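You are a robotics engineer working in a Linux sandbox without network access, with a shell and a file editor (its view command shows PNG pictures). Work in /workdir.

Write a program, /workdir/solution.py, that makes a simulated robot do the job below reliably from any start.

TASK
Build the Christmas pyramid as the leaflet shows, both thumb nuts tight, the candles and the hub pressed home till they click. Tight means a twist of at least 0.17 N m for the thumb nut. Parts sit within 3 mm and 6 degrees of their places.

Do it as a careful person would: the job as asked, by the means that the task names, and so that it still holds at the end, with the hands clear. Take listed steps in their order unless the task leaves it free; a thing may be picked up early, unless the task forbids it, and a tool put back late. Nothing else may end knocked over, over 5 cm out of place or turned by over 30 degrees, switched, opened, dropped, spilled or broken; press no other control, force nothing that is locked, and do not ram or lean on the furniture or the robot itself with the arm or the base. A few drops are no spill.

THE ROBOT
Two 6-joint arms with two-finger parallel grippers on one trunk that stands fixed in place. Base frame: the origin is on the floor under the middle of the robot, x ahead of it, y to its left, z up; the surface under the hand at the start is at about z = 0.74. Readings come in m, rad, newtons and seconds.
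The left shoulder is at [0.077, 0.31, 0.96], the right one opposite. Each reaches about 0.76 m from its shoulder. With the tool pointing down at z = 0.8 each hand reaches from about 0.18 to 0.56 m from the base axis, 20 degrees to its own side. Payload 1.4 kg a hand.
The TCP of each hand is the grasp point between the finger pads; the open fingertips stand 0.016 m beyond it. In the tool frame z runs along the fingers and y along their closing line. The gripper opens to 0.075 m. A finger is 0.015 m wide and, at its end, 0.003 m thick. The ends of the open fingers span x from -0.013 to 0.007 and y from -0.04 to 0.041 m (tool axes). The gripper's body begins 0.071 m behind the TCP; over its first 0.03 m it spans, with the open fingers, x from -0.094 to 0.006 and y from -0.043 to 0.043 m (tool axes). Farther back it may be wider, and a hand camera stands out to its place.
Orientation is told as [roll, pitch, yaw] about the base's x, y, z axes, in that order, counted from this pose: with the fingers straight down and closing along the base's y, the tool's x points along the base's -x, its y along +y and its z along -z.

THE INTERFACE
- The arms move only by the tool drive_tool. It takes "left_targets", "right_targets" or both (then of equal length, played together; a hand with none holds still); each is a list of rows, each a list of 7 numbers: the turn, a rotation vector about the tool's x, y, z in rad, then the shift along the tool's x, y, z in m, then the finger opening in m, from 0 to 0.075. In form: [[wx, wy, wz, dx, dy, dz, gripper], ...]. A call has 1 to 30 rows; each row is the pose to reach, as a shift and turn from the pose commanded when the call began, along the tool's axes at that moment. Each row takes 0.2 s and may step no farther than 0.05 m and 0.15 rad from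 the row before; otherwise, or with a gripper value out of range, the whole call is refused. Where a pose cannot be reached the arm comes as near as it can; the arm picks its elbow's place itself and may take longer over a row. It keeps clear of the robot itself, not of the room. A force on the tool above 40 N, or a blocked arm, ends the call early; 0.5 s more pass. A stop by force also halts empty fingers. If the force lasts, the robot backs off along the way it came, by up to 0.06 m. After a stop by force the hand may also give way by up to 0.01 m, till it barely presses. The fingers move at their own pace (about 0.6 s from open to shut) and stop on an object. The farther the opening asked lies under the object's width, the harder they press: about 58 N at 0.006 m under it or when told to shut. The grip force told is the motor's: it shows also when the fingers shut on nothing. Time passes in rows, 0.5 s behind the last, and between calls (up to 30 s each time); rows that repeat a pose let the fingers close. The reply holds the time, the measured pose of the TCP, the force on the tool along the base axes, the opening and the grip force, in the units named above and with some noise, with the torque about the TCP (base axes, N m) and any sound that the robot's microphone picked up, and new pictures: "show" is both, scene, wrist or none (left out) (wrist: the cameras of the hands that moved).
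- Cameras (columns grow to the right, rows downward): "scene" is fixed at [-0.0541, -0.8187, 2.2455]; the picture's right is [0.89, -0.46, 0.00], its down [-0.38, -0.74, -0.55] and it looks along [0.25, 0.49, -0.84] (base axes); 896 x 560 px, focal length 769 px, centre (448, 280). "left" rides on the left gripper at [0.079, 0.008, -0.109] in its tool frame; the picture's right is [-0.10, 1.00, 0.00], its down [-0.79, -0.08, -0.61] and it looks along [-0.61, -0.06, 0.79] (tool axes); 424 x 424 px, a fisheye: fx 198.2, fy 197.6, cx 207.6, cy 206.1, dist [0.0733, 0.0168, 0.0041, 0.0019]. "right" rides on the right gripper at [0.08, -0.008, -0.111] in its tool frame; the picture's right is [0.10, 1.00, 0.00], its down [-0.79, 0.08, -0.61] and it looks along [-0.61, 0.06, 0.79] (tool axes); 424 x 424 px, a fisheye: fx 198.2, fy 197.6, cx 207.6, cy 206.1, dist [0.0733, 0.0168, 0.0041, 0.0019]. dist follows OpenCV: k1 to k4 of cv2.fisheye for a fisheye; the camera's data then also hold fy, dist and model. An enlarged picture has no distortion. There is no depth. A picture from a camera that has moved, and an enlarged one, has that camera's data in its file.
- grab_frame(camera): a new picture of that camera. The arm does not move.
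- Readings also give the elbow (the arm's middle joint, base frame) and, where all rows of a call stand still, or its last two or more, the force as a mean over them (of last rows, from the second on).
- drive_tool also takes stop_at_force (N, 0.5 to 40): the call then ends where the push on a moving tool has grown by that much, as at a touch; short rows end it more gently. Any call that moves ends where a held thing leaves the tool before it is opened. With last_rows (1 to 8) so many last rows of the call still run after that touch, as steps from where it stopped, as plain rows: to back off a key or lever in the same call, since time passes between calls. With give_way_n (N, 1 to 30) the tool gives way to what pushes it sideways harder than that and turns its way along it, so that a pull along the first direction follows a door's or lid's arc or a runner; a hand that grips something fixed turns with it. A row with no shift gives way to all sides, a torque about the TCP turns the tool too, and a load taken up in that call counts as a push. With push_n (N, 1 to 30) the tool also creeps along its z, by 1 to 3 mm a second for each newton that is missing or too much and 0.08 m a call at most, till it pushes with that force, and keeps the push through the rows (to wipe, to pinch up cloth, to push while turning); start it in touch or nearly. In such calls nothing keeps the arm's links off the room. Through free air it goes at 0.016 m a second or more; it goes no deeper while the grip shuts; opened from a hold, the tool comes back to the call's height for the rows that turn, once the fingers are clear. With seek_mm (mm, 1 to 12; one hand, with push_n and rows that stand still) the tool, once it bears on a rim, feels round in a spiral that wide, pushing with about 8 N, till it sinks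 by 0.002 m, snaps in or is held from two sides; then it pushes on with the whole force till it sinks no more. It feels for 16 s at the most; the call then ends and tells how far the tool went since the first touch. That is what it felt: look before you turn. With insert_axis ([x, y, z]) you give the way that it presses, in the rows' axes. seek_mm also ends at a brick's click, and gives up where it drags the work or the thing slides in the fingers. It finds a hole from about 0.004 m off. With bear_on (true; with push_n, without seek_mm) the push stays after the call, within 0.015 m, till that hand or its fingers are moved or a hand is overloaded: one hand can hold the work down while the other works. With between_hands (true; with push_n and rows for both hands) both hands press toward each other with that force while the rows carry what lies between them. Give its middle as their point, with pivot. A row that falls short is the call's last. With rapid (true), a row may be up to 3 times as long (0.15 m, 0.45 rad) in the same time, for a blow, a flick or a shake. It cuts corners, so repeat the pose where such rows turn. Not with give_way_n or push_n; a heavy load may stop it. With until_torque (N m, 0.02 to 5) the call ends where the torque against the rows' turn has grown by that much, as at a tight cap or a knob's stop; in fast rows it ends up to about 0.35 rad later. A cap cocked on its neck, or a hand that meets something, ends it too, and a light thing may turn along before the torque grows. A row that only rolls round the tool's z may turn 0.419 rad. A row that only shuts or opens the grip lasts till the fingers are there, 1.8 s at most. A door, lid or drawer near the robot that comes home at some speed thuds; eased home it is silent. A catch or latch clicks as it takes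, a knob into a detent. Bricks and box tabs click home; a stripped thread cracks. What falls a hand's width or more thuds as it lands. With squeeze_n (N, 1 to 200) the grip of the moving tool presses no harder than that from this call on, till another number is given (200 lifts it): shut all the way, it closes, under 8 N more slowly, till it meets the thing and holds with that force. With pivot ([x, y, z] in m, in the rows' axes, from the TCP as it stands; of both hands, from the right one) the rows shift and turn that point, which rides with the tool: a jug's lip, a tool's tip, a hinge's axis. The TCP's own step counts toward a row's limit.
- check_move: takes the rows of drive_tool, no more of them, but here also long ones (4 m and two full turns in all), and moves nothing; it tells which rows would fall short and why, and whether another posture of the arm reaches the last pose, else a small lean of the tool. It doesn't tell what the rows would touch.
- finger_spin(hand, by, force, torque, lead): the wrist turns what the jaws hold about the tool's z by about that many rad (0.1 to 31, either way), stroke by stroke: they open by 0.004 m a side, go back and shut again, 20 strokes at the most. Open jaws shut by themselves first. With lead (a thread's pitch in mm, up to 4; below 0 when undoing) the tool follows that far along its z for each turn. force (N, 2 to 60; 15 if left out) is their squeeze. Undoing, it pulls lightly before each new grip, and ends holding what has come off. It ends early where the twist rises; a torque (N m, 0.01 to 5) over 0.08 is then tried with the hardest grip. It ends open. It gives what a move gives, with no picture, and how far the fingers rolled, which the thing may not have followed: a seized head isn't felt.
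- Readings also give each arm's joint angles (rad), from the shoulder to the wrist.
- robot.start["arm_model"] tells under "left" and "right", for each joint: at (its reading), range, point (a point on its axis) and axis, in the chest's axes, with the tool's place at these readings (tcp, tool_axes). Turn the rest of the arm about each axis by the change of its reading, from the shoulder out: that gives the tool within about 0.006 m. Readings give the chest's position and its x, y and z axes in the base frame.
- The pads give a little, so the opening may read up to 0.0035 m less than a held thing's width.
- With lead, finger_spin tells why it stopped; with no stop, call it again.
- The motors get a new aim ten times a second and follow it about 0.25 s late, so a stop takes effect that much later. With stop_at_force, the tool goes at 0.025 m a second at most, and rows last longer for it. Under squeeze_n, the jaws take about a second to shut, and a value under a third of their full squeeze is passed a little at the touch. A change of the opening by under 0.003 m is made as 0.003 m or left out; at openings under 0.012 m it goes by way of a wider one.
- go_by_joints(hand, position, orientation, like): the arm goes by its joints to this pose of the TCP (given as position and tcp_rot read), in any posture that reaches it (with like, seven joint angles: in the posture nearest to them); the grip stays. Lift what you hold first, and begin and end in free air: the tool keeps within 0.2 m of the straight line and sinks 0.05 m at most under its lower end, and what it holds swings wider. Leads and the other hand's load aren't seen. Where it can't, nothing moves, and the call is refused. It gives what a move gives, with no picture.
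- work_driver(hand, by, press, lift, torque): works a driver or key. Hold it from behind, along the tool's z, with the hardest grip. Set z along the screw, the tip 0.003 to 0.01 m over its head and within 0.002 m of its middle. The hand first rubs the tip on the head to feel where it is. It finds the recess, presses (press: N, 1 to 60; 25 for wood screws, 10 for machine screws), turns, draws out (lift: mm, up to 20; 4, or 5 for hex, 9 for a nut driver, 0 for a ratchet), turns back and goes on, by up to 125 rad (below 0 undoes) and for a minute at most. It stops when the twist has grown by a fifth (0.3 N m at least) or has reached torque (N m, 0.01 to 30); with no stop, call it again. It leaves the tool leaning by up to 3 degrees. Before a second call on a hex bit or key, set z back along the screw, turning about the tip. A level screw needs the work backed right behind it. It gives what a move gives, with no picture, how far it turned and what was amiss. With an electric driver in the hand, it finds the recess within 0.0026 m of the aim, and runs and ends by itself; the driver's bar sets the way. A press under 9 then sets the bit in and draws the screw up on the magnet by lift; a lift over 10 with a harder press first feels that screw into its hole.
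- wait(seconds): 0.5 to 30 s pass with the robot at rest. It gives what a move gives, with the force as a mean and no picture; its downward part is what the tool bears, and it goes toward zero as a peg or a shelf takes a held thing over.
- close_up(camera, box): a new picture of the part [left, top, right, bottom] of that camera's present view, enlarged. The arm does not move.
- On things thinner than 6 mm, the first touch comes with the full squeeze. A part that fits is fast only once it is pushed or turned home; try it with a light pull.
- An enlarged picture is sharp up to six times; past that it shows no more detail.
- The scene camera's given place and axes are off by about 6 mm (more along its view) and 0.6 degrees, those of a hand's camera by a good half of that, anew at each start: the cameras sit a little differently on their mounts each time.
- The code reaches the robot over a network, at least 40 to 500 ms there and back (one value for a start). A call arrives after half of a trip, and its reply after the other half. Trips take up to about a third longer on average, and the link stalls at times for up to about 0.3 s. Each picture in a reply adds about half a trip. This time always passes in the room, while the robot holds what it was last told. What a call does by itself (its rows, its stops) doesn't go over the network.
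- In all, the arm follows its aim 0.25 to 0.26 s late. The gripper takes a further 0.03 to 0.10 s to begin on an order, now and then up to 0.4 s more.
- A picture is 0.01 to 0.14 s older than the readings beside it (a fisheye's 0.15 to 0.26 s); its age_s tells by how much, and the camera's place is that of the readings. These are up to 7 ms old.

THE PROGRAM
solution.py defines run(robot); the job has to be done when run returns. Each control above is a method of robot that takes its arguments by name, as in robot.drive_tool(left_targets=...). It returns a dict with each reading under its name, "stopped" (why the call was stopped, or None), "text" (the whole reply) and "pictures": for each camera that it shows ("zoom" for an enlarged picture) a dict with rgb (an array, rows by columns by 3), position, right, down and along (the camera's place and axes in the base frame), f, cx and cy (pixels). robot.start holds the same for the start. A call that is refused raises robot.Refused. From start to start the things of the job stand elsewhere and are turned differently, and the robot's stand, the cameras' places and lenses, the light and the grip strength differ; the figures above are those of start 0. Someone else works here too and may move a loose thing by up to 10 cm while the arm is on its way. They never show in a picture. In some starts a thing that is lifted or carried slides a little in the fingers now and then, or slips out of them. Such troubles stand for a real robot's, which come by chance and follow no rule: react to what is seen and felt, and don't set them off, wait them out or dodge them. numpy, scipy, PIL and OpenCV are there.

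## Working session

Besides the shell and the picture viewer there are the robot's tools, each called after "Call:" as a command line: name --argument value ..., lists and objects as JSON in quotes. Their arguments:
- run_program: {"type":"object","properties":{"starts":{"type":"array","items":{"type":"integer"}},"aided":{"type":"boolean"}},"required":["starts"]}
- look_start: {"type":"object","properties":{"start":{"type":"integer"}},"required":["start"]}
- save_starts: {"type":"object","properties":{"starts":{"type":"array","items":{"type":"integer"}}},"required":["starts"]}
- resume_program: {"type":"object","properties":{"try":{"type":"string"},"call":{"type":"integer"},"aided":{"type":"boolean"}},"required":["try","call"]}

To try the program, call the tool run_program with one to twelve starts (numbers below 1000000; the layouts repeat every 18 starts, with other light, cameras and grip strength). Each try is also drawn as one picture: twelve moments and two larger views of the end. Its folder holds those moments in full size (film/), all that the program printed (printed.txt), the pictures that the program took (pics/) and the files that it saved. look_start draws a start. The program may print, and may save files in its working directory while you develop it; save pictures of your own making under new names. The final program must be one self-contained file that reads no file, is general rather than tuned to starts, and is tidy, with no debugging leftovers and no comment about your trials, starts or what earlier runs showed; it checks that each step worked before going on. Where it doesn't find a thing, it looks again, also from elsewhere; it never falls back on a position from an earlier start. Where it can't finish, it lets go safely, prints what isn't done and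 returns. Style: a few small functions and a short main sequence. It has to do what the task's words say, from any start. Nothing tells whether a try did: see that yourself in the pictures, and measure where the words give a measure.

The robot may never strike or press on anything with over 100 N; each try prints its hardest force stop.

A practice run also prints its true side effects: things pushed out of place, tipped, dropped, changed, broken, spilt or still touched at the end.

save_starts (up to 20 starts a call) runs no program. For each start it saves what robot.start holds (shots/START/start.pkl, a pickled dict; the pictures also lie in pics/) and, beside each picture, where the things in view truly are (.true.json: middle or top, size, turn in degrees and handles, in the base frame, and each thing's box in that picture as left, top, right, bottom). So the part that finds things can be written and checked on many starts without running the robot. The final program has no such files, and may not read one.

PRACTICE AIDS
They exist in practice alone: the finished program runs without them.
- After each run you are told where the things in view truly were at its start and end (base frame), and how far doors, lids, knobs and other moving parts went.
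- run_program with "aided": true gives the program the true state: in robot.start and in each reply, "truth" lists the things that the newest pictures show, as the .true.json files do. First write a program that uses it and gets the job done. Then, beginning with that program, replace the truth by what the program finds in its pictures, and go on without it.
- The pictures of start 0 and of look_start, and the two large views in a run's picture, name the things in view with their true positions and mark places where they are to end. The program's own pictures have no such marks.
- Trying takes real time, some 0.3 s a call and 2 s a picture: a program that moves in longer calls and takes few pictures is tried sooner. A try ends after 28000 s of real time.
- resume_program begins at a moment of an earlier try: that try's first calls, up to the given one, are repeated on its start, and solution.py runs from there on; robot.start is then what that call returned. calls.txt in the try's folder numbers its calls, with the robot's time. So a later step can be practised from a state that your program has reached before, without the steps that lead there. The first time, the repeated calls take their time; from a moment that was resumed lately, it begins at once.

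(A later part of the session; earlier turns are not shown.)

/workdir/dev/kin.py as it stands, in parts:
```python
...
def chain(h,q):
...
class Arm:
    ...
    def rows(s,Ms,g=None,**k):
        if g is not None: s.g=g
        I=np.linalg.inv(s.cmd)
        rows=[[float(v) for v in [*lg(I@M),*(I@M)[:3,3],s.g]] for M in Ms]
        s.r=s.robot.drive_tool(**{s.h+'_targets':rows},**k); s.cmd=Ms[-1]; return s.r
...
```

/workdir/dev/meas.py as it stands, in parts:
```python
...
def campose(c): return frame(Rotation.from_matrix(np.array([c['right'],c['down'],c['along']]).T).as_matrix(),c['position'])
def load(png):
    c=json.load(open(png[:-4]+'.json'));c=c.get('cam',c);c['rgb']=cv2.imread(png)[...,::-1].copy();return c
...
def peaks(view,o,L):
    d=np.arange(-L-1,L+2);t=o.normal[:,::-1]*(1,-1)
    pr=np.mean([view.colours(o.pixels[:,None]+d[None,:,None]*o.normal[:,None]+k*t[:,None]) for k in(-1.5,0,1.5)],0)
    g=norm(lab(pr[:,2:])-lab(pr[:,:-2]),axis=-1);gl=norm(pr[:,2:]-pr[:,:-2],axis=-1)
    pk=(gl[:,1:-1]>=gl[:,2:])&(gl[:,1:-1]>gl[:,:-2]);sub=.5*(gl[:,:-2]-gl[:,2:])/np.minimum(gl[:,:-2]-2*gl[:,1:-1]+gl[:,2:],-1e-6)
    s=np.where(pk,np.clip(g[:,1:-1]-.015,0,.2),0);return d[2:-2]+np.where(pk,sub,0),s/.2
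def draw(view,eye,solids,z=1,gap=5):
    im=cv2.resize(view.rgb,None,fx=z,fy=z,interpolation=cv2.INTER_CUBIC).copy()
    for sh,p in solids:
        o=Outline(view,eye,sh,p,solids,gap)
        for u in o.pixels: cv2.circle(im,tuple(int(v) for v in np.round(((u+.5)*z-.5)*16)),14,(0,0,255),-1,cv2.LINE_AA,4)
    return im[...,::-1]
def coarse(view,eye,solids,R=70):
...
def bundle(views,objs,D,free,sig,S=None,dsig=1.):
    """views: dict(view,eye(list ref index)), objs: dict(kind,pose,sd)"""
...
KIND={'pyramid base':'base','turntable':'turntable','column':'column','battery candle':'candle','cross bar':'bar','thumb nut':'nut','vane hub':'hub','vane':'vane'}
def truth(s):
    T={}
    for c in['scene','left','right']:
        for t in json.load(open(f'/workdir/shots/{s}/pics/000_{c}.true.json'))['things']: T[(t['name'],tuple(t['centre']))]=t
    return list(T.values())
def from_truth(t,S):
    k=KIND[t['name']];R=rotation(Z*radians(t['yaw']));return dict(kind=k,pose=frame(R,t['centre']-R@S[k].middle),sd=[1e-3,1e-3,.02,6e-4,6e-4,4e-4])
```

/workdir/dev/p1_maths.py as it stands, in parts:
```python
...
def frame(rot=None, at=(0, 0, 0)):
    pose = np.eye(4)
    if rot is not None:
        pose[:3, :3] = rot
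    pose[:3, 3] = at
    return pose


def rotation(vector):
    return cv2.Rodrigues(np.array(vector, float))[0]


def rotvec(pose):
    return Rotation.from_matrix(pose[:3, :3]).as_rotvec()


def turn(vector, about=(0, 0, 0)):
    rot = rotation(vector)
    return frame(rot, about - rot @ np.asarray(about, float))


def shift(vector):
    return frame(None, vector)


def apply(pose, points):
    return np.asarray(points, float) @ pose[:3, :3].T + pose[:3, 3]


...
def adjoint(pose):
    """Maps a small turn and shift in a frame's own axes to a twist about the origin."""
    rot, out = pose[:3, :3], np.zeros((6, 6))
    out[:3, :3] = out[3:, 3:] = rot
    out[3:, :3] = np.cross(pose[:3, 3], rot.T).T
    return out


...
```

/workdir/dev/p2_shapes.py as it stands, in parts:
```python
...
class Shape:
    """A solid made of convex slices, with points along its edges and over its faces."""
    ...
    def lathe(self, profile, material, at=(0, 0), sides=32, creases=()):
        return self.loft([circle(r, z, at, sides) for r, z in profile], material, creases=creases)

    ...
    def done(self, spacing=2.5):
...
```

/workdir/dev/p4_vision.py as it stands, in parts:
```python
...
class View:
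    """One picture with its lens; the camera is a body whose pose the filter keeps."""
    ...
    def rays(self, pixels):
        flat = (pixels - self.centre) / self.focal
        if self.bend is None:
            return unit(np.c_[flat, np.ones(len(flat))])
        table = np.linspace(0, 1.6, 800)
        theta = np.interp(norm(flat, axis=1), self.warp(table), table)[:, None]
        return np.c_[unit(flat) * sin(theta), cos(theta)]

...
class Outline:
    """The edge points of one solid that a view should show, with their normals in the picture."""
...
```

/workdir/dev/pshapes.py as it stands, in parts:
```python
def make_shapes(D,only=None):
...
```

View /tmp/a.png

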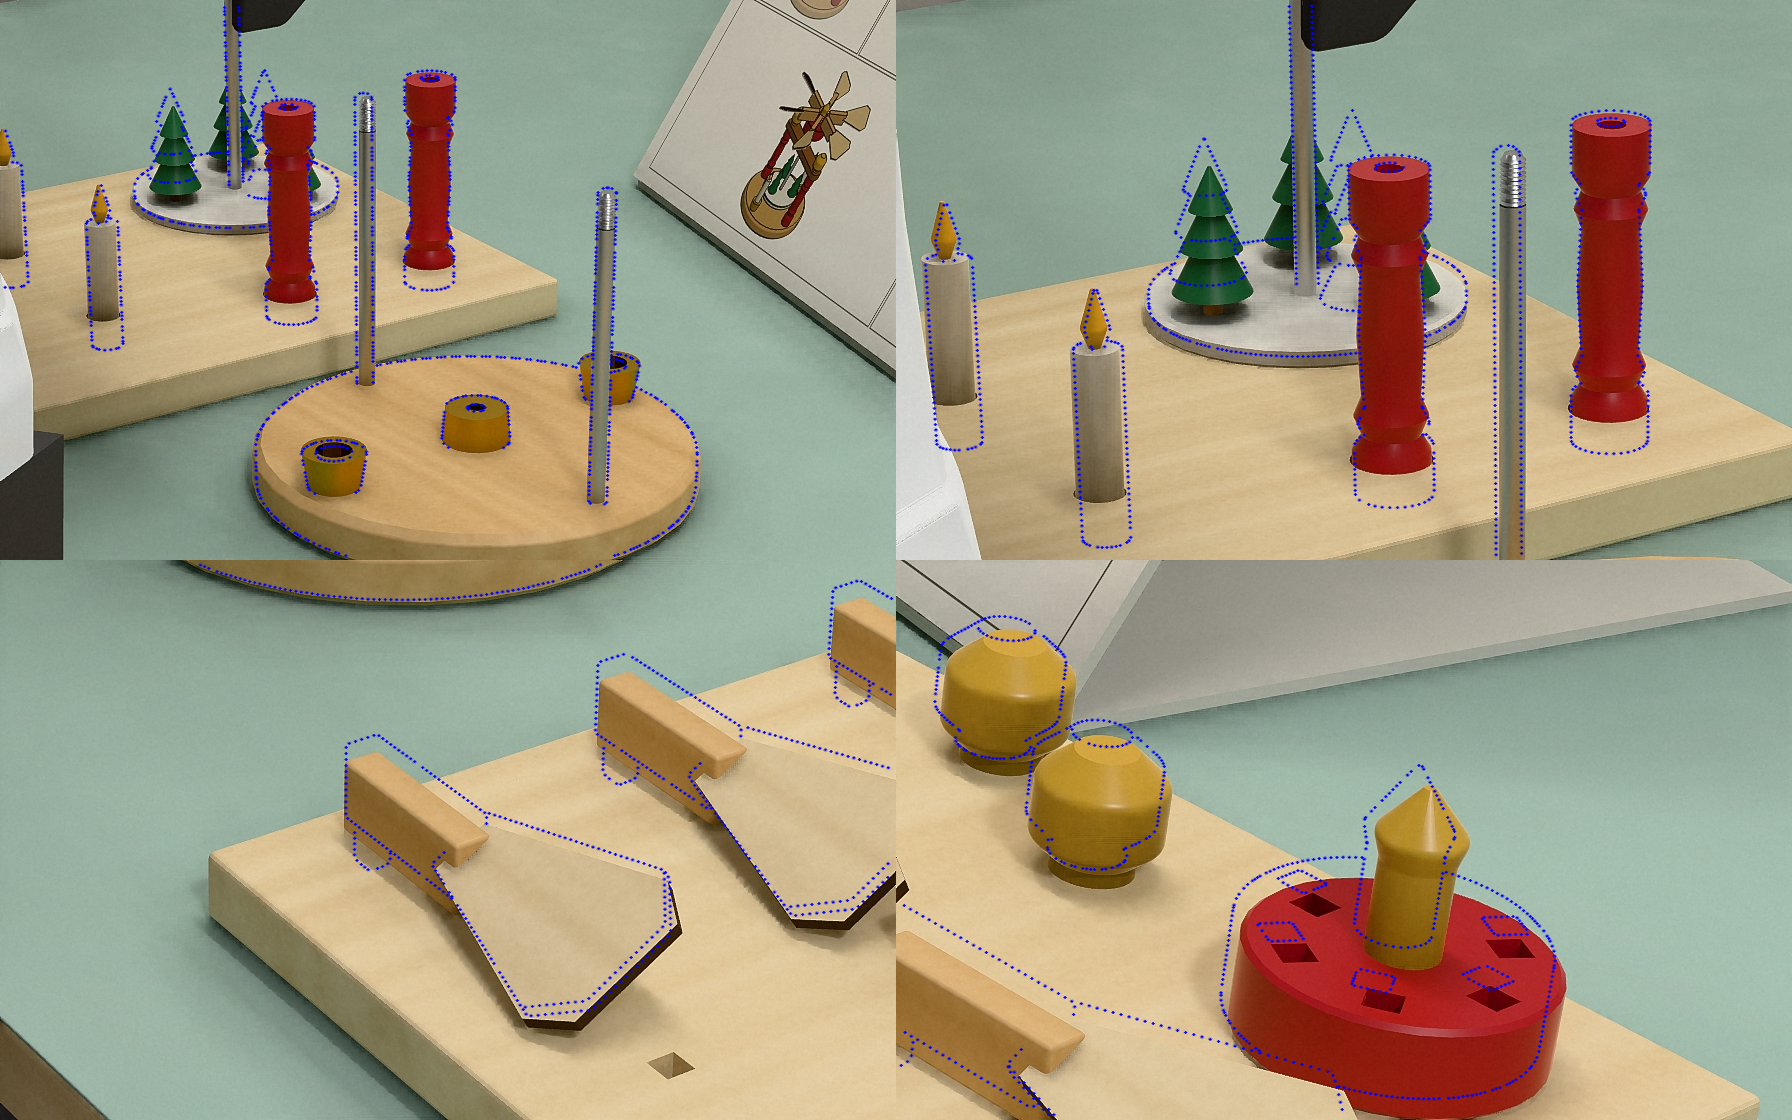

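```bash
cd /workdir; cat > /tmp/t.py <<'E'
exec(open('/workdir/dev/meas.py').read())
c=load('shots/7/pics/000_scene.png');v=View(c,None);e=campose(c)
for P in([(1172,194),(1257,313),(1158,386),(1074,259)],[(1393,63),(1478,177),(1378,240),(1301,122)]):
    r=v.rays(np.array(P)-[896.,0])@e[:3,:3].T;p=e[:3,3]+r*((.756-e[2,3])/r[:,2])[:,None];print(p.mean(0)*1e3,norm(p-np.roll(p,1,0),axis=1)*1e3)
E
python3 /tmp/t.py
cat >> dev/meas.py <<'E'
def objects(s,S,tag):
    T=truth(s);objs=[from_truth(t,S) for t in T if t['tilt']==0]
    col=sorted([t for t in T if t['name']=='column'],key=lambda t:t['centre'][0]);R=rotation(Z*radians(col[0]['yaw']+90))
    objs.append(dict(kind='lboard',pose=frame(R,np.r_[col[0]['centre'][:2],.74]-R@[.042,-.06,0]),sd=[1e-4,1e-4,.02,2e-3,2e-3,1e-4]))
    V=[t for t in T if t['name']=='vane'];yaws=[t['yaw'] for t in V];y=max(yaws,key=yaws.count);R=rotation(Z*radians(y+90))
    P=np.array([t['centre'] for t in V if t['yaw']==y])@R;p=np.array([P[:,0].max()-.030,P[:,1].min()+.051,.74])
    objs.append(dict(kind='rboard',pose=frame(R,R@p),sd=[1e-4,1e-4,.02,2e-3,2e-3,1e-4]))
    for o in objs:
        o['set']=tag
        if o['kind']=='turntable': o['pose']=o['pose']@turn(Z*radians(D.get('tyaw',0)));o['sd']=[.01,.01,.1,1e-3,1e-3,4e-4]
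        if o['kind']=='vane': o['sd']=[.01,.01,.02,1e-3,1e-3,1e-3];o['pose'][2,3]=.756
    return objs
E
cat > /tmp/t.py <<'E'
exec(open('/workdir/dev/meas.py').read())
D.update(l_x=138,l_y=90,r_x=138,r_y=100,tr_z0=20,tr_z1=31,tr_z2=42,tr_h=55,t_z0=11,t_z1=15)
S=make_shapes(D);out=[]
for s,f in[(7,'runs/006_start7/turntable_0.png'),(15,'shots/15/pics/000_scene.png')]:
  objs=objects(s,S,s);solids=[(S[o['kind']],o['pose']) for o in objs]
  c=load(f);v=View(c,None);eye=coarse(v,campose(c),solids);out.append(draw(v,eye,solids))
cv2.imwrite('/tmp/a.png',np.hstack(out))
E
python3 /tmp/t.py
```

```text
[508.07 263.6  756.  ] [208.4  271.6  210.03 276.93]
[ 499.82 -210.74  756.  ] [210.98 274.18 219.86 267.39]
```

View /tmp/a.png

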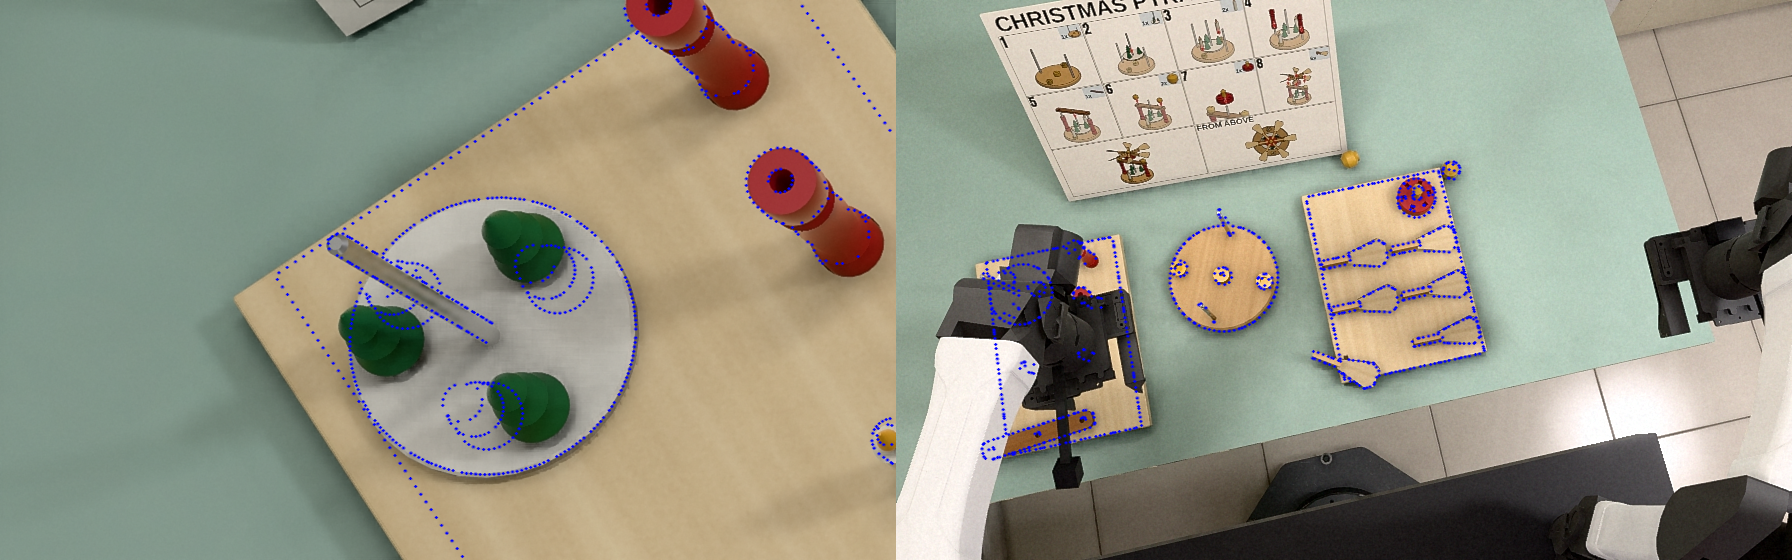

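```bash
cd /workdir; cat > /tmp/t.py <<'E'
exec(open('/workdir/dev/meas.py').read())
D.update(l_x=135,l_y=105,r_x=135,r_y=105,tr_z0=20,tr_z1=31,tr_z2=42,tr_h=55,t_z0=11,t_z1=15,tyaw=30)
S=make_shapes(D);views=[];objs=[]
def add(s,pics,sd,R=70,dummy=None):
    solids=[(S[o['kind']],o['pose']) for o in objs if o['set']==s]
    vs=[View(c,None) for c in pics];eye=coarse(vs[0],campose(pics[0]),solids,R);cam=dict(pose=eye,pose0=campose(pics[0]),sd=sd)
    for v in vs: views.append(dict(view=v,cam=cam,set=s))
for s in(9,14,13,7,15,10): objs+=objects(s,S,s)
for s in(9,14,13,7):
    add(s,[load(f'shots/{s}/pics/000_scene.png')]+[load(f) for f in sorted(glob.glob(f'runs/006_start{s}/*_0.png'))],[.01]*3+[.006]*3,20)
st,L=pickle.load(open('runs/009_start10/log.pkl','rb'))
add(10,[L[0][1]['pictures']['scene']]+[r['pictures']['zoom'] for t,r in L if t=='z'],[.01]*3+[.006]*3,20)
P='runs/005_start15/pics/'
add(15,[load(P+'002_scene.png'),load('runs/003_start15/pics/010_zoom.png')],[.01]*3+[.006]*3,20)
for g in(['003_right','004_zoom','005_zoom','006_zoom'],['007_right','008_zoom','009_zoom'],['012_left','013_zoom','014_zoom'],['015_left','016_zoom','017_zoom']):
    add(15,[load(P+f+'.png') for f in g],[.05]*3+[.01]*3,30)
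bundle([v for v in views if v['view'].focal[0]<800 and not 300<v['view'].focal[0]<500],objs,D,[],[6,4,3,2,2,1.5,1])
free=[k for k in D if k[0]!='f' and k not in('tyaw','v_p','v_pl','c_h','k_top','t_h','rod_h','n_in','n_h')]
S,st,sd=bundle(views,objs,D,free,[8,6,5,4,4,3,3,2,2,1.5,1.2,1,1],dsig=1.5)
print(' '.join(f'{k}={D[k]:.2f}({s:.2f})' for k,s in zip(free,sd)))
for k in KIND.values(): print(k,np.round(np.median([x[2] for x in st if x[0]==k]),2),end=' ')
for v in views[-13:]: print(np.degrees(rotvec(v['cam']['pose']@inv(v['cam']['pose0']))),(v['cam']['pose']-v['cam']['pose0'])[:3,3]*1e3)
pickle.dump((D,objs),open('/tmp/fit.pkl','wb'))
ims=[draw(v['view'],v['cam']['pose'],[(S[o['kind']],o['pose']) for o in objs if o['set']==v['set']],gap=9) for v in views]
for i,m in enumerate(ims): cv2.imwrite(f'/tmp/v{i}.png',m)
print(len(ims))
E
time python3 /tmp/t.py
```

```text
b_r=77.85(0.04) b_h=15.38(0.08) b_ch=2.50(0.08) rod=62.10(0.03) rod_r=2.96(0.01) cup=62.23(0.04) cup_r0=8.82(0.04) cup_r1=11.02(0.03) cup_h=28.55(0.07) cup_in=6.19(0.03) be_r0=11.97(0.04) be_r1=11.01(0.04) be_h=27.56(0.08) be_in=3.16(0.05) t_r=43.47(0.03) t_z0=10.52(0.16) t_z1=15.28(0.17) t_sr=3.02(0.01) tree=29.00(0.02) tr_r0=11.09(0.02) tr_z0=21.38(0.16) tr_r1=8.48(0.02) tr_z1=33.41(0.15) tr_r2=5.97(0.02) tr_z2=44.44(0.15) tr_h=56.82(0.17) c_r=9.92(0.02) c_z0=12.84(0.10) c_r1=7.69(0.04) c_z1=17.20(0.11) c_r2=9.36(0.02) c_z2=22.02(0.09) c_r3=7.53(0.03) c_z3=27.25(0.14) c_r4=8.36(0.02) c_in=3.57(0.03) k_r=5.86(0.01) k_h=50.40(0.08) k_fr=3.34(0.02) k_fz=55.31(0.12) x_l=76.12(0.05) x_w=11.93(0.02) x_h=9.46(0.05) x_c=7.34(0.13) x_hole=62.30(0.05) x_in=3.71(0.02) n_r0=7.98(0.10) n_z0=2.26(0.15) n_r=12.34(0.02) n_z1=7.17(0.06) n_z2=18.81(0.05) n_r3=6.03(0.02) h_r=26.98(0.02) h_h=17.31(0.06) h_kr=6.55(0.02) h_kz=34.78(0.27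) h_br=7.89(0.03) h_bz=40.22(0.09) h_top=49.90(0.09) h_s=19.09(0.02) h_sw=3.16(0.01) v_x0=-3.47(0.22) v_x1=38.06(0.23) v_w=4.35(0.01) v_h=16.31(0.04) v_b0=34.33(0.23) v_b1=80.46(0.23) v_b2=90.48(0.23) v_w0=7.03(0.02) v_w1=20.01(0.02) v_w2=13.98(0.03) v_t=1.45(0.01) v_bz=12.19(0.05) v_a=29.83(0.13) l_x=139.04(0.05) l_y=104.93(0.04) r_x=138.78(0.05) r_y=104.65(0.04)
base 0.93 turntable 0.8 column 0.96 candle 0.92 bar 0.94 nut 0.93 hub 0.98 vane 0.85 [ 1.77 -1.35 -0.77] [-4.9  -0.07 -4.64]
[ 1.77 -1.35 -0.77] [-4.9  -0.07 -4.64]
[ 1.77 -1.35 -0.77] [-4.9  -0.07 -4.64]
[ 1.77 -1.35 -0.77] [-4.9  -0.07 -4.64]
[ 1.45 -1.69 -0.38] [-6.62  2.01 -3.71]
[ 1.45 -1.69 -0.38] [-6.62  2.01 -3.71]
[ 1.45 -1.69 -0.38] [-6.62  2.01 -3.71]
[0.35 2.5  2.07] [4.06 4.99 0.24]
[0.35 2.5  2.07] [4.06 4.99 0.24]
[0.35 2.5  2.07] [4.06 4.99 0.24]
[-1.01  3.03  1.43] [ 2.41 -0.21  3.47]
[-1.01  3.03  1.43] [ 2.41 -0.21  3.47]
[-1.01  3.03  1.43] [ 2.41 -0.21  3.47]
52
real	0m47.317s
user	0m46.740s
sys	0m0.552s
```

```bash
cd /workdir; cat > dev/dims.py <<'E'
D=dict(
 b_r=77.85,b_h=15,b_ch=2.5,rod=62,rod_r=3,rod_h=124,cup=62,cup_r0=8.8,cup_r1=11,cup_h=28,cup_in=6.2,be_r0=12,be_r1=11,be_h=27,be_in=3.15,
 t_r=43.5,t_z0=10.5,t_z1=15.2,t_sr=3,t_h=134,tree=29,tr_r0=11,tr_z0=21.3,tr_r1=8.5,tr_z1=33.3,tr_r2=6,tr_z2=44.4,tr_h=56.8,
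 c_r=10,c_h=86,c_z0=12.8,c_r1=7.7,c_z1=17.2,c_r2=9.4,c_z2=22,c_r3=7.5,c_z3=27.2,c_r4=8.4,c_in=3.55,
 k_r=5.9,k_h=50.3,k_fr=3.3,k_fz=55.3,k_top=65,
 x_l=76,x_w=12,x_h=9.6,x_c=7.4,x_hole=62,x_in=3.7,
 n_r0=7.6,n_z0=3,n_r=12.3,n_z1=7.2,n_z2=18.8,n_r3=6,n_h=25,n_in=3,
 h_r=27,h_h=17.2,h_kr=6.5,h_kz=35,h_br=7.9,h_bz=40.1,h_top=50,h_s=19,h_sw=3.15,
 v_x0=-4,v_x1=37.5,v_w=4.35,v_h=16.1,v_p=2.8,v_pl=11,v_b0=33.8,v_b1=80,v_b2=90,v_w0=7,v_w1=20,v_w2=14,v_t=1.5,v_bz=12,v_a=30,
 l_x=139,l_y=105,r_x=139,r_y=105,tyaw=30,
 f_x1=6,f_x0=-5.5,f_t0=2.7,f_t1=6.5,f_x2=7.3,f_x3=9.8,f_t2=22,f_i2=2.8,f_z1=-11,f_x4=-25,f_x5=-80)
E
cat > /tmp/t.py <<'E'
exec(open('/workdir/dev/meas.py').read())
S=make_shapes(D)
S['palm']=Shape().box(-98,10,-43,43,-89,-62,BLACK).lathe([(29,-195),(29,-89)],BLACK,(-44,0),16).done()
MOUNT={h:frame(Rotation.from_matrix([[-s*.098,-.787,-.609],[.995,-s*.0775,-s*.0604],[0,-.612,.791]]).as_matrix(),(.0807,s*.008,-.111)) for h,s in(('left',1),('right',-1))}
def hand(M,w): return [(S['palm'],M),(S['finger'],M@shift(Y*w/2)),(S['finger'],M@np.diag([1,-1,1,1.])@shift(Y*w/2))]
_,O=pickle.load(open('/tmp/fit.pkl','rb'))
res={}
for s in(10,15):
    objs=[o for o in O if o['set']==s];solids=[(S[o['kind']],o['pose']) for o in objs]
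    for f in sorted(glob.glob(f'runs/009_start{s}/pics/*t.png')):
        h='left' if 'left' in f else 'right';c=load(f);v=View(c,None);e0=campose(c)
        eye=coarse(v,e0,solids,20)
        for sg in[5,4,3,3,2,2,1.5,1,1,.7,.7]:
            H=np.diag([400]*3+[1e4]*3)*1.;b=H@np.r_[rotvec(inv(eye)@e0),(inv(eye)@e0)[:3,3]];al=solids+hand(eye@inv(MOUNT[h]),.075);ok=[]
            for sh,p in solids:
                ol=Outline(v,eye,sh,p,al)
                if len(ol.pixels)<3: continue
                d,w=peaks(v,ol,int(2.5*sg)+3);p=w*np.exp(-.5*(d/sg)**2);wt=p.sum(1)/(p.sum(1)+.03)/max(sg,1)**2;m=(p*d).sum(1)/(p.sum(1)+1e-9)
                J=-ol.rows@adjoint(eye);H+=J.T@(J*wt[:,None]);b+=J.T@(wt*m);ok+=list((np.abs(m)<.5)&(p.sum(1)>.03))
            x=np.linalg.solve(H,b);eye=eye@frame(rotation(x[:3]),x[3:])
        res.setdefault((s,h),[]).append((e0,eye,np.mean(ok),len(ok),H,f))
    for h in MOUNT: print(s,h,np.array([r[2] for r in res[s,h]]))
pickle.dump((res,MOUNT),open('/tmp/cams.pkl','wb'))
E
time python3 /tmp/t.py
cat > /tmp/t2.py <<'E'
exec(open('/workdir/dev/meas.py').read())
sys.path.insert(0,'dev');import kin
np.set_printoptions(precision=2,suppress=True,linewidth=170)
res,MOUNT=pickle.load(open('/tmp/cams.pkl','rb'))
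for key in [(10,'right'),(15,'left')]:
  h=key[1]
  for e0,e,ok,n,H,f in res[key][:16]:
    A=e0@inv(MOUNT[h]);B=e@inv(MOUNT[h]);d=inv(A)@B
    print(key,'%.2f'%ok,kin.ik(h,A),'tool',degrees(rotvec(d)),d[:3,3]*1e3,'world',degrees(rotvec(B@inv(A))),(B-A)[:3,3]*1e3)
E
python3 /tmp/t2.py
```

```text
10 left [0.61 0.57 0.62 0.8  0.52 0.57 0.47 0.64 0.58 0.64 0.61 0.64 0.61 0.6  0.64 0.62 0.68 0.51 0.52 0.62 0.55 0.54 0.58 0.53 0.57 0.57 0.61 0.44 0.68 0.57 0.59]
10 right [0.69 0.34 0.43 0.43 0.66 0.7  0.72 0.58 0.47 0.67 0.56 0.63 0.46 0.62 0.58 0.74 0.53 0.72 0.46 0.46 0.68 0.51 0.56 0.45 0.62 0.74 0.52 0.58 0.53 0.59 0.56]
15 left [0.58 0.63 0.76 0.67 0.55 0.45 0.54 0.66 0.67 0.58 0.43 0.5  0.59 0.54 0.52 0.48 0.61 0.52 0.62 0.53 0.73 0.6  0.66 0.77 0.62 0.58 0.56 0.57 0.63 0.51 0.7 ]
15 right [0.47 0.66 0.65 0.71 0.66 0.66 0.68 0.68 0.69 0.54 0.61 0.62 0.57 0.63 0.52 0.63 0.61 0.62 0.65 0.7  0.55 0.57 0.64 0.6  0.6  0.6  0.57 0.75 0.62 0.58 0.68]
(10, 'right') 0.69 [0.32 0.29 1.57 1.28 1.56 0.32] tool [-2.49 -0.81  2.37] [-1.83  2.2  -1.95] world [ 2.5  -0.78 -2.37] [1.82 2.18 1.99]
(10, 'right') 0.34 [-0.25 -0.09  2.3   0.73  1.1  -0.74] tool [-0.79 -3.37  2.05] [ 4.03  6.05 -6.99] world [ 3.01 -1.63 -2.11] [-8.4   0.54  5.55]
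(10, 'right') 0.43 [ 0.36 -0.19  2.22  0.73  1.24 -0.49] tool [-1.77 -2.37  1.69] [-0.87  1.61 -2.67] world [ 3.26  0.56 -0.83] [-1.41  0.38  2.88]
(10, 'right') 0.43 [ 0.01 -0.47  2.44  0.61  1.8   0.1 ] tool [-2.57 -0.66  1.96] [-3.84  3.9  -1.18] world [ 3.03 -1.31 -0.12] [3.35 3.71 2.53]
(10, 'right') 0.66 [ 0.41  0.33  1.47  0.89  1.36 -1.02] tool [-0.83 -2.07  2.17] [-0.18  3.14 -4.82] world [ 2.67  1.24 -1.  ] [-4.49 -1.12  3.43]
(10, 'right') 0.70 [0.73 0.32 1.55 0.86 1.42 0.06] tool [-1.95 -1.    1.97] [-0.76  2.19 -4.06] world [ 2.46  1.11 -1.18] [-1.69  0.5   4.33]
(10, 'right') 0.72 [ 0.36  0.77  0.94  1.26  1.27 -0.24] tool [-1.89 -1.41  2.01] [-2.42  2.81 -3.12] world [ 2.46  0.63 -1.79] [0.14 2.42 4.2 ]
(10, 'right') 0.58 [0.43 0.33 1.63 1.19 1.68 1.3 ] tool [-1.61  0.94  2.21] [-4.43  3.64 -0.05] world [ 1.83 -0.84 -2.08] [ 5.63 -0.99  0.33]
(10, 'right') 0.47 [0.6  0.   2.03 1.12 2.16 1.32] tool [-0.97  1.37  2.69] [-1.16  0.69 -0.22] world [ 2.4  -0.77 -1.92] [ 1.17 -0.01  0.71]
(10, 'right') 0.67 [ 0.41 -0.01  2.04  0.71  1.66  1.18] tool [-1.39  0.22  2.17] [-3.05  3.39 -4.62] world [ 1.91 -0.7  -1.6 ] [ 2.35 -0.2   6.05]
(10, 'right') 0.56 [ 0.35  0.37  1.45  1.23  1.92 -0.58] tool [-2.19 -2.17  2.53] [-0.23  3.01  3.89] world [ 3.52 -0.26 -1.87] [-1.34  0.74 -4.67]
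(10, 'right') 0.63 [ 0.18  0.03  2.01  0.58  1.48 -0.17] tool [-1.99 -1.44  1.98] [-1.57  2.31 -3.24] world [ 3.06 -0.37 -0.68] [-1.12  2.08  3.57]
(10, 'right') 0.46 [ 0.31  0.54  1.43  1.17  1.6  -0.44] tool [-2.05 -2.32  2.33] [-1.66  1.32  0.64] world [ 3.09 -0.39 -2.31] [ 0.32  2.07 -0.7 ]
(10, 'right') 0.62 [0.12 0.14 1.74 1.03 1.7  0.61] tool [-2.35  0.19  2.1 ] [-3.35  3.11 -2.1 ] world [ 2.59 -1.14 -1.4 ] [3.8  1.38 2.99]
(10, 'right') 0.58 [0.87 0.32 1.51 1.02 1.9  1.55] tool [-0.51  0.87  2.31] [-3.46  1.48 -2.5 ] world [ 1.85  0.3  -1.68] [ 2.16 -1.23  3.77]
(10, 'right') 0.74 [ 0.42  0.1   1.74  0.74  1.37 -0.1 ] tool [-1.85 -1.38  1.88] [-0.99  4.06 -4.32] world [ 2.86  0.41 -0.73] [-3.28  2.03  4.61]
(15, 'left') 0.58 [0.3  0.25 1.61 1.27 1.56 0.3 ] tool [-0.2   2.71 -1.97] [ 1.19  4.63 -1.47] world [0.18 2.75 1.92] [-1.2   4.66  1.38]
(15, 'left') 0.63 [-0.04 -0.02  2.06  0.74  1.43 -1.07] tool [ 2.99  0.89 -2.23] [ 4.26 -2.8   5.27] world [-1.39  3.27  1.43] [-2.33  1.51 -6.78]
(15, 'left') 0.76 [-0.01  0.38  1.49  1.37  1.93  0.98] tool [-1.32  1.32 -0.65] [ 2.72 -1.79 -1.69] world [-0.27  1.48  1.28] [ 0.08 -3.64  0.44]
(15, 'left') 0.67 [0.15 0.26 1.64 0.96 1.87 0.62] tool [-1.34  2.2  -0.81] [2.88 2.09 4.82] world [-0.27  2.28  1.43] [-1.9   1.77 -5.39]
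(15, 'left') 0.55 [ 0.18  0.09  1.88  1.15  1.21 -1.1 ] tool [ 2.07  0.39 -2.77] [6.35 1.48 1.29] world [-0.07  2.94  1.86] [-0.51  5.65 -3.47]
(15, 'left') 0.45 [0.71 0.29 1.67 0.92 1.48 0.13] tool [ 0.01  2.6  -2.15] [ 6.84 10.74  4.25] world [1.18 2.63 1.75] [ 1.12 11.36 -7.07]
(15, 'left') 0.54 [0.72 0.62 1.06 1.07 2.04 1.01] tool [-2.16  1.77 -0.15] [-0.84  9.66 11.4 ] world [0.95 2.37 1.14] [ 3.65 10.58 -9.93]
(15, 'left') 0.66 [-0.   -0.04  1.86  1.02  1.64 -0.78] tool [ 2.72  1.71 -1.49] [ 2.47 -1.39  2.77] world [-1.2   3.02  1.41] [-1.79  0.95 -3.4 ]
(15, 'left') 0.67 [-0.23  0.44  1.34  1.26  1.13 -0.93] tool [ 2.51  0.84 -2.88] [ 1.25 -1.26  0.42] world [-1.76  3.18  1.45] [-1.67 -0.35 -0.65]
(15, 'left') 0.58 [ 0.35  0.2   1.84  1.27  1.58 -0.27] tool [ 1.7   2.61 -1.89] [ 2.75  4.69 -3.23] world [0.43 2.99 2.04] [0.99 5.21 3.45]
(15, 'left') 0.43 [ 0.47  0.04  1.93  0.89  1.23 -0.4 ] tool [ 1.09  2.25 -3.08] [9.95 5.15 0.98] world [0.93 3.32 1.96] [-1.68  9.61 -5.6 ]
(15, 'left') 0.50 [0.77 0.11 1.8  0.74 1.98 0.3 ] tool [-0.44  2.88 -0.23] [7.13 9.1  9.26] world [1.06 2.54 1.  ] [ 2.84 10.87 -9.65]
(15, 'left') 0.59 [0.22 0.25 1.59 1.12 1.4  1.28] tool [-2.37  0.74 -2.1 ] [-0.88  0.81  3.49] world [0.3  2.8  1.61] [ 0.24  0.42 -3.65]
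(15, 'left') 0.54 [0.26 0.08 1.82 1.09 1.43 0.57] tool [-1.02  2.48 -2.4 ] [ 0.72  4.39 -0.13] world [-0.    3.05  1.91] [-1.94  3.92 -0.78]
(15, 'left') 0.52 [0.69 0.43 1.32 1.33 1.57 1.03] tool [-2.25  1.94 -1.95] [-5.66  7.39  0.79] world [1.39 2.64 1.93] [ 2.97  8.81 -0.96]
(15, 'left') 0.48 [0.51 0.58 1.18 1.43 1.7  1.33] tool [-2.71  0.34 -1.6 ] [-2.7  -0.25  4.83] world [1.56 1.97 1.91] [ 2.14  2.41 -4.5 ]
real	0m29.144s
user	0m28.071s
sys	0m0.959s
```

```bash
cd /workdir; cat > /tmp/t2.py <<'E'
exec(open('/workdir/dev/meas.py').read())
sys.path.insert(0,'dev');import kin
from scipy.optimize import least_squares
np.set_printoptions(precision=2,suppress=True,linewidth=170)
res,MOUNT=pickle.load(open('/tmp/cams.pkl','rb'))
st,L=pickle.load(open('runs/009_start10/log.pkl','rb'))
def grav(h,q):
    M,P,A=kin.chain(h,q);pts=[((P[1]+P[2])/2,1.0,2),((P[2]+P[3])/2,.9,3),(P[3],.4,3),(P[4],.45,5),(apply(M,[-.044,0,-.1]),.8,6)]
    return np.array([sum(m*9.81*A[j]@np.cross(p-P[j],-Z) for p,m,k in pts if j<k) for j in range(6)])
for key in res:
  h=key[1];R=res[key];Q=np.array([kin.ik(h,r[0]@inv(MOUNT[h])) for r in R]);G=np.array([grav(h,q) for q in Q])
  dQ=np.sign(np.diff(Q,axis=0,prepend=Q[:1]))
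  def err(x,mode):
    out=[]
    for r,q,g,dq in zip(R,Q,G,dQ):
        d=x[:6].copy()
        if 'g' in mode: d+=x[18:24]*g
        if 'b' in mode: d+=x[24:30]*dq
        if 's' in mode: d+=x[30:36]*(q-Q.mean(0))
        if 'p' in mode: d+=x[36:42]*np.tanh(g/.1)
        M=frame(rotation(x[6:9]),x[9:12])@kin.fk(h,q+d) if 'w' in mode else kin.fk(h,q+d)
        M=M@MOUNT[h]@frame(rotation(x[12:15]),x[15:18]);E=inv(M@inv(MOUNT[h]))@r[1]@inv(MOUNT[h])
        out.append(np.r_[rotvec(E)/.004,E[:3,3]/.001])
    return np.array(out)
  pr=np.array([.05]*6+[.003]*3+[.003]*3+[.006]*3+[.003]*3+[.01]*6+[.01]*6+[.02]*6+[.01]*6)
  for mode in['w','wg','wgb','wgs','wgbs','wgbp']:
    s=least_squares(lambda x:np.r_[err(x,mode).ravel(),x/pr],np.zeros(42),loss='soft_l1',x_scale=pr,max_nfev=8);e=err(s.x,mode);x=s.x
    print(key,mode,'deg',degrees(.004*1.48*np.median(np.abs(e[:,:3]),0)),'mm',1.48*np.median(np.abs(e[:,3:]),0))
    if mode=='wgbs': print('  off',degrees(x[:6]),'w',degrees(x[6:9]),x[9:12]*1e3,'cam',degrees(x[12:15]),x[15:18]*1e3,'\n  sag',x[18:24]*1e3,'bl',x[24:30]*1e3,'sc',x[30:36]*1e3)
E
time python3 /tmp/t2.py
```

```text
(10, 'left') w deg [0.21 0.37 0.25] mm [1.08 0.99 0.63]
(10, 'left') wg deg [0.2  0.32 0.24] mm [0.79 1.06 0.69]
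(10, 'left') wgb deg [0.16 0.31 0.19] mm [0.92 0.6  0.66]
(10, 'left') wgs deg [0.17 0.3  0.23] mm [0.85 1.08 0.61]
(10, 'left') wgbs deg [0.17 0.34 0.11] mm [0.96 0.73 0.67]
  off [-0.46  0.15 -1.31  1.73 -1.17 -2.84] w [ 0.06  0.02 -0.06] [4.14 2.13 0.61] cam [-0.02  0.25  0.16] [ 2.21 -1.24 -4.63] 
  sag [-0.    0.59  3.58  5.41 -0.3   0.  ] bl [-2.98  0.58  0.46 -0.   -1.63 -1.06] sc [ 0.45 -2.78 -0.94 -0.26  2.98 -0.96]
(10, 'left') wgbp deg [0.16 0.31 0.18] mm [0.86 0.62 0.64]
(10, 'right') w deg [0.19 0.3  0.21] mm [1.06 0.99 1.35]
(10, 'right') wg deg [0.14 0.25 0.2 ] mm [0.85 1.03 0.96]
(10, 'right') wgb deg [0.15 0.22 0.16] mm [0.8  0.75 1.1 ]
(10, 'right') wgs deg [0.1  0.22 0.19] mm [0.76 0.89 0.74]
(10, 'right') wgbs deg [0.14 0.23 0.14] mm [0.43 0.74 0.49]
  off [-0.76 -0.79 -0.11 -0.68 -2.11  1.49] w [ 0.15 -0.2   0.01] [ 1.22 -2.4   0.47] cam [-0.85  0.18  0.07] [2.77 0.56 0.93] 
  sag [-0.    2.57 -0.08 14.56 -0.05 -0.  ] bl [-2.35  0.61  0.15  0.04 -1.96 -1.57] sc [ 1.76 -5.98 11.34 11.82 -2.5   1.49]
(10, 'right') wgbp deg [0.12 0.26 0.16] mm [0.76 0.63 1.09]
(15, 'left') w deg [0.31 0.26 0.19] mm [2.74 3.01 1.92]
(15, 'left') wg deg [0.21 0.19 0.2 ] mm [0.61 0.88 1.26]
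(15, 'left') wgb deg [0.19 0.18 0.12] mm [0.54 0.92 1.19]
(15, 'left') wgs deg [0.22 0.15 0.15] mm [0.61 0.83 1.11]
(15, 'left') wgbs deg [0.16 0.14 0.08] mm [0.61 0.84 0.99]
  off [-0.69 -0.1  -0.5   2.37 -0.7   1.16] w [ 0.29 -0.14 -0.1 ] [14.5   4.53 -1.41] cam [-0.38 -0.22 -0.24] [ 0.89 -2.75 -2.43] 
  sag [ 0.    1.09  2.88  8.4   0.01 -0.  ] bl [-2.15 -0.73 -0.37  0.21 -1.96 -1.22] sc [-4.   -1.7   4.25  6.33 -1.38  0.27]
(15, 'left') wgbp deg [0.22 0.17 0.14] mm [0.44 0.78 1.2 ]
(15, 'right') w deg [0.21 0.3  0.29] mm [1.1  1.04 0.66]
(15, 'right') wg deg [0.14 0.26 0.25] mm [0.94 0.93 0.64]
(15, 'right') wgb deg [0.18 0.31 0.15] mm [1.13 1.18 0.87]
(15, 'right') wgs deg [0.23 0.28 0.17] mm [0.91 1.02 0.9 ]
(15, 'right') wgbs deg [0.16 0.32 0.13] mm [1.12 1.04 0.84]
  off [-0.16 -0.9   0.66 -2.83 -1.28  0.57] w [-0.03 -0.2  -0.05] [-4.75 -3.91  1.98] cam [ 0.27 -0.14 -0.19] [ 3.04 -1.11 -0.7 ] 
  sag [-0.    3.07 -1.05 10.32  0.29 -0.  ] bl [-2.03 -0.19 -0.81 -0.92 -2.67 -1.39] sc [ -2.55 -13.32   3.56   7.24  -1.34   1.5 ]
(15, 'right') wgbp deg [0.18 0.32 0.15] mm [1.05 1.2  0.87]
real	0m32.868s
user	0m32.791s
sys	0m0.052s
```

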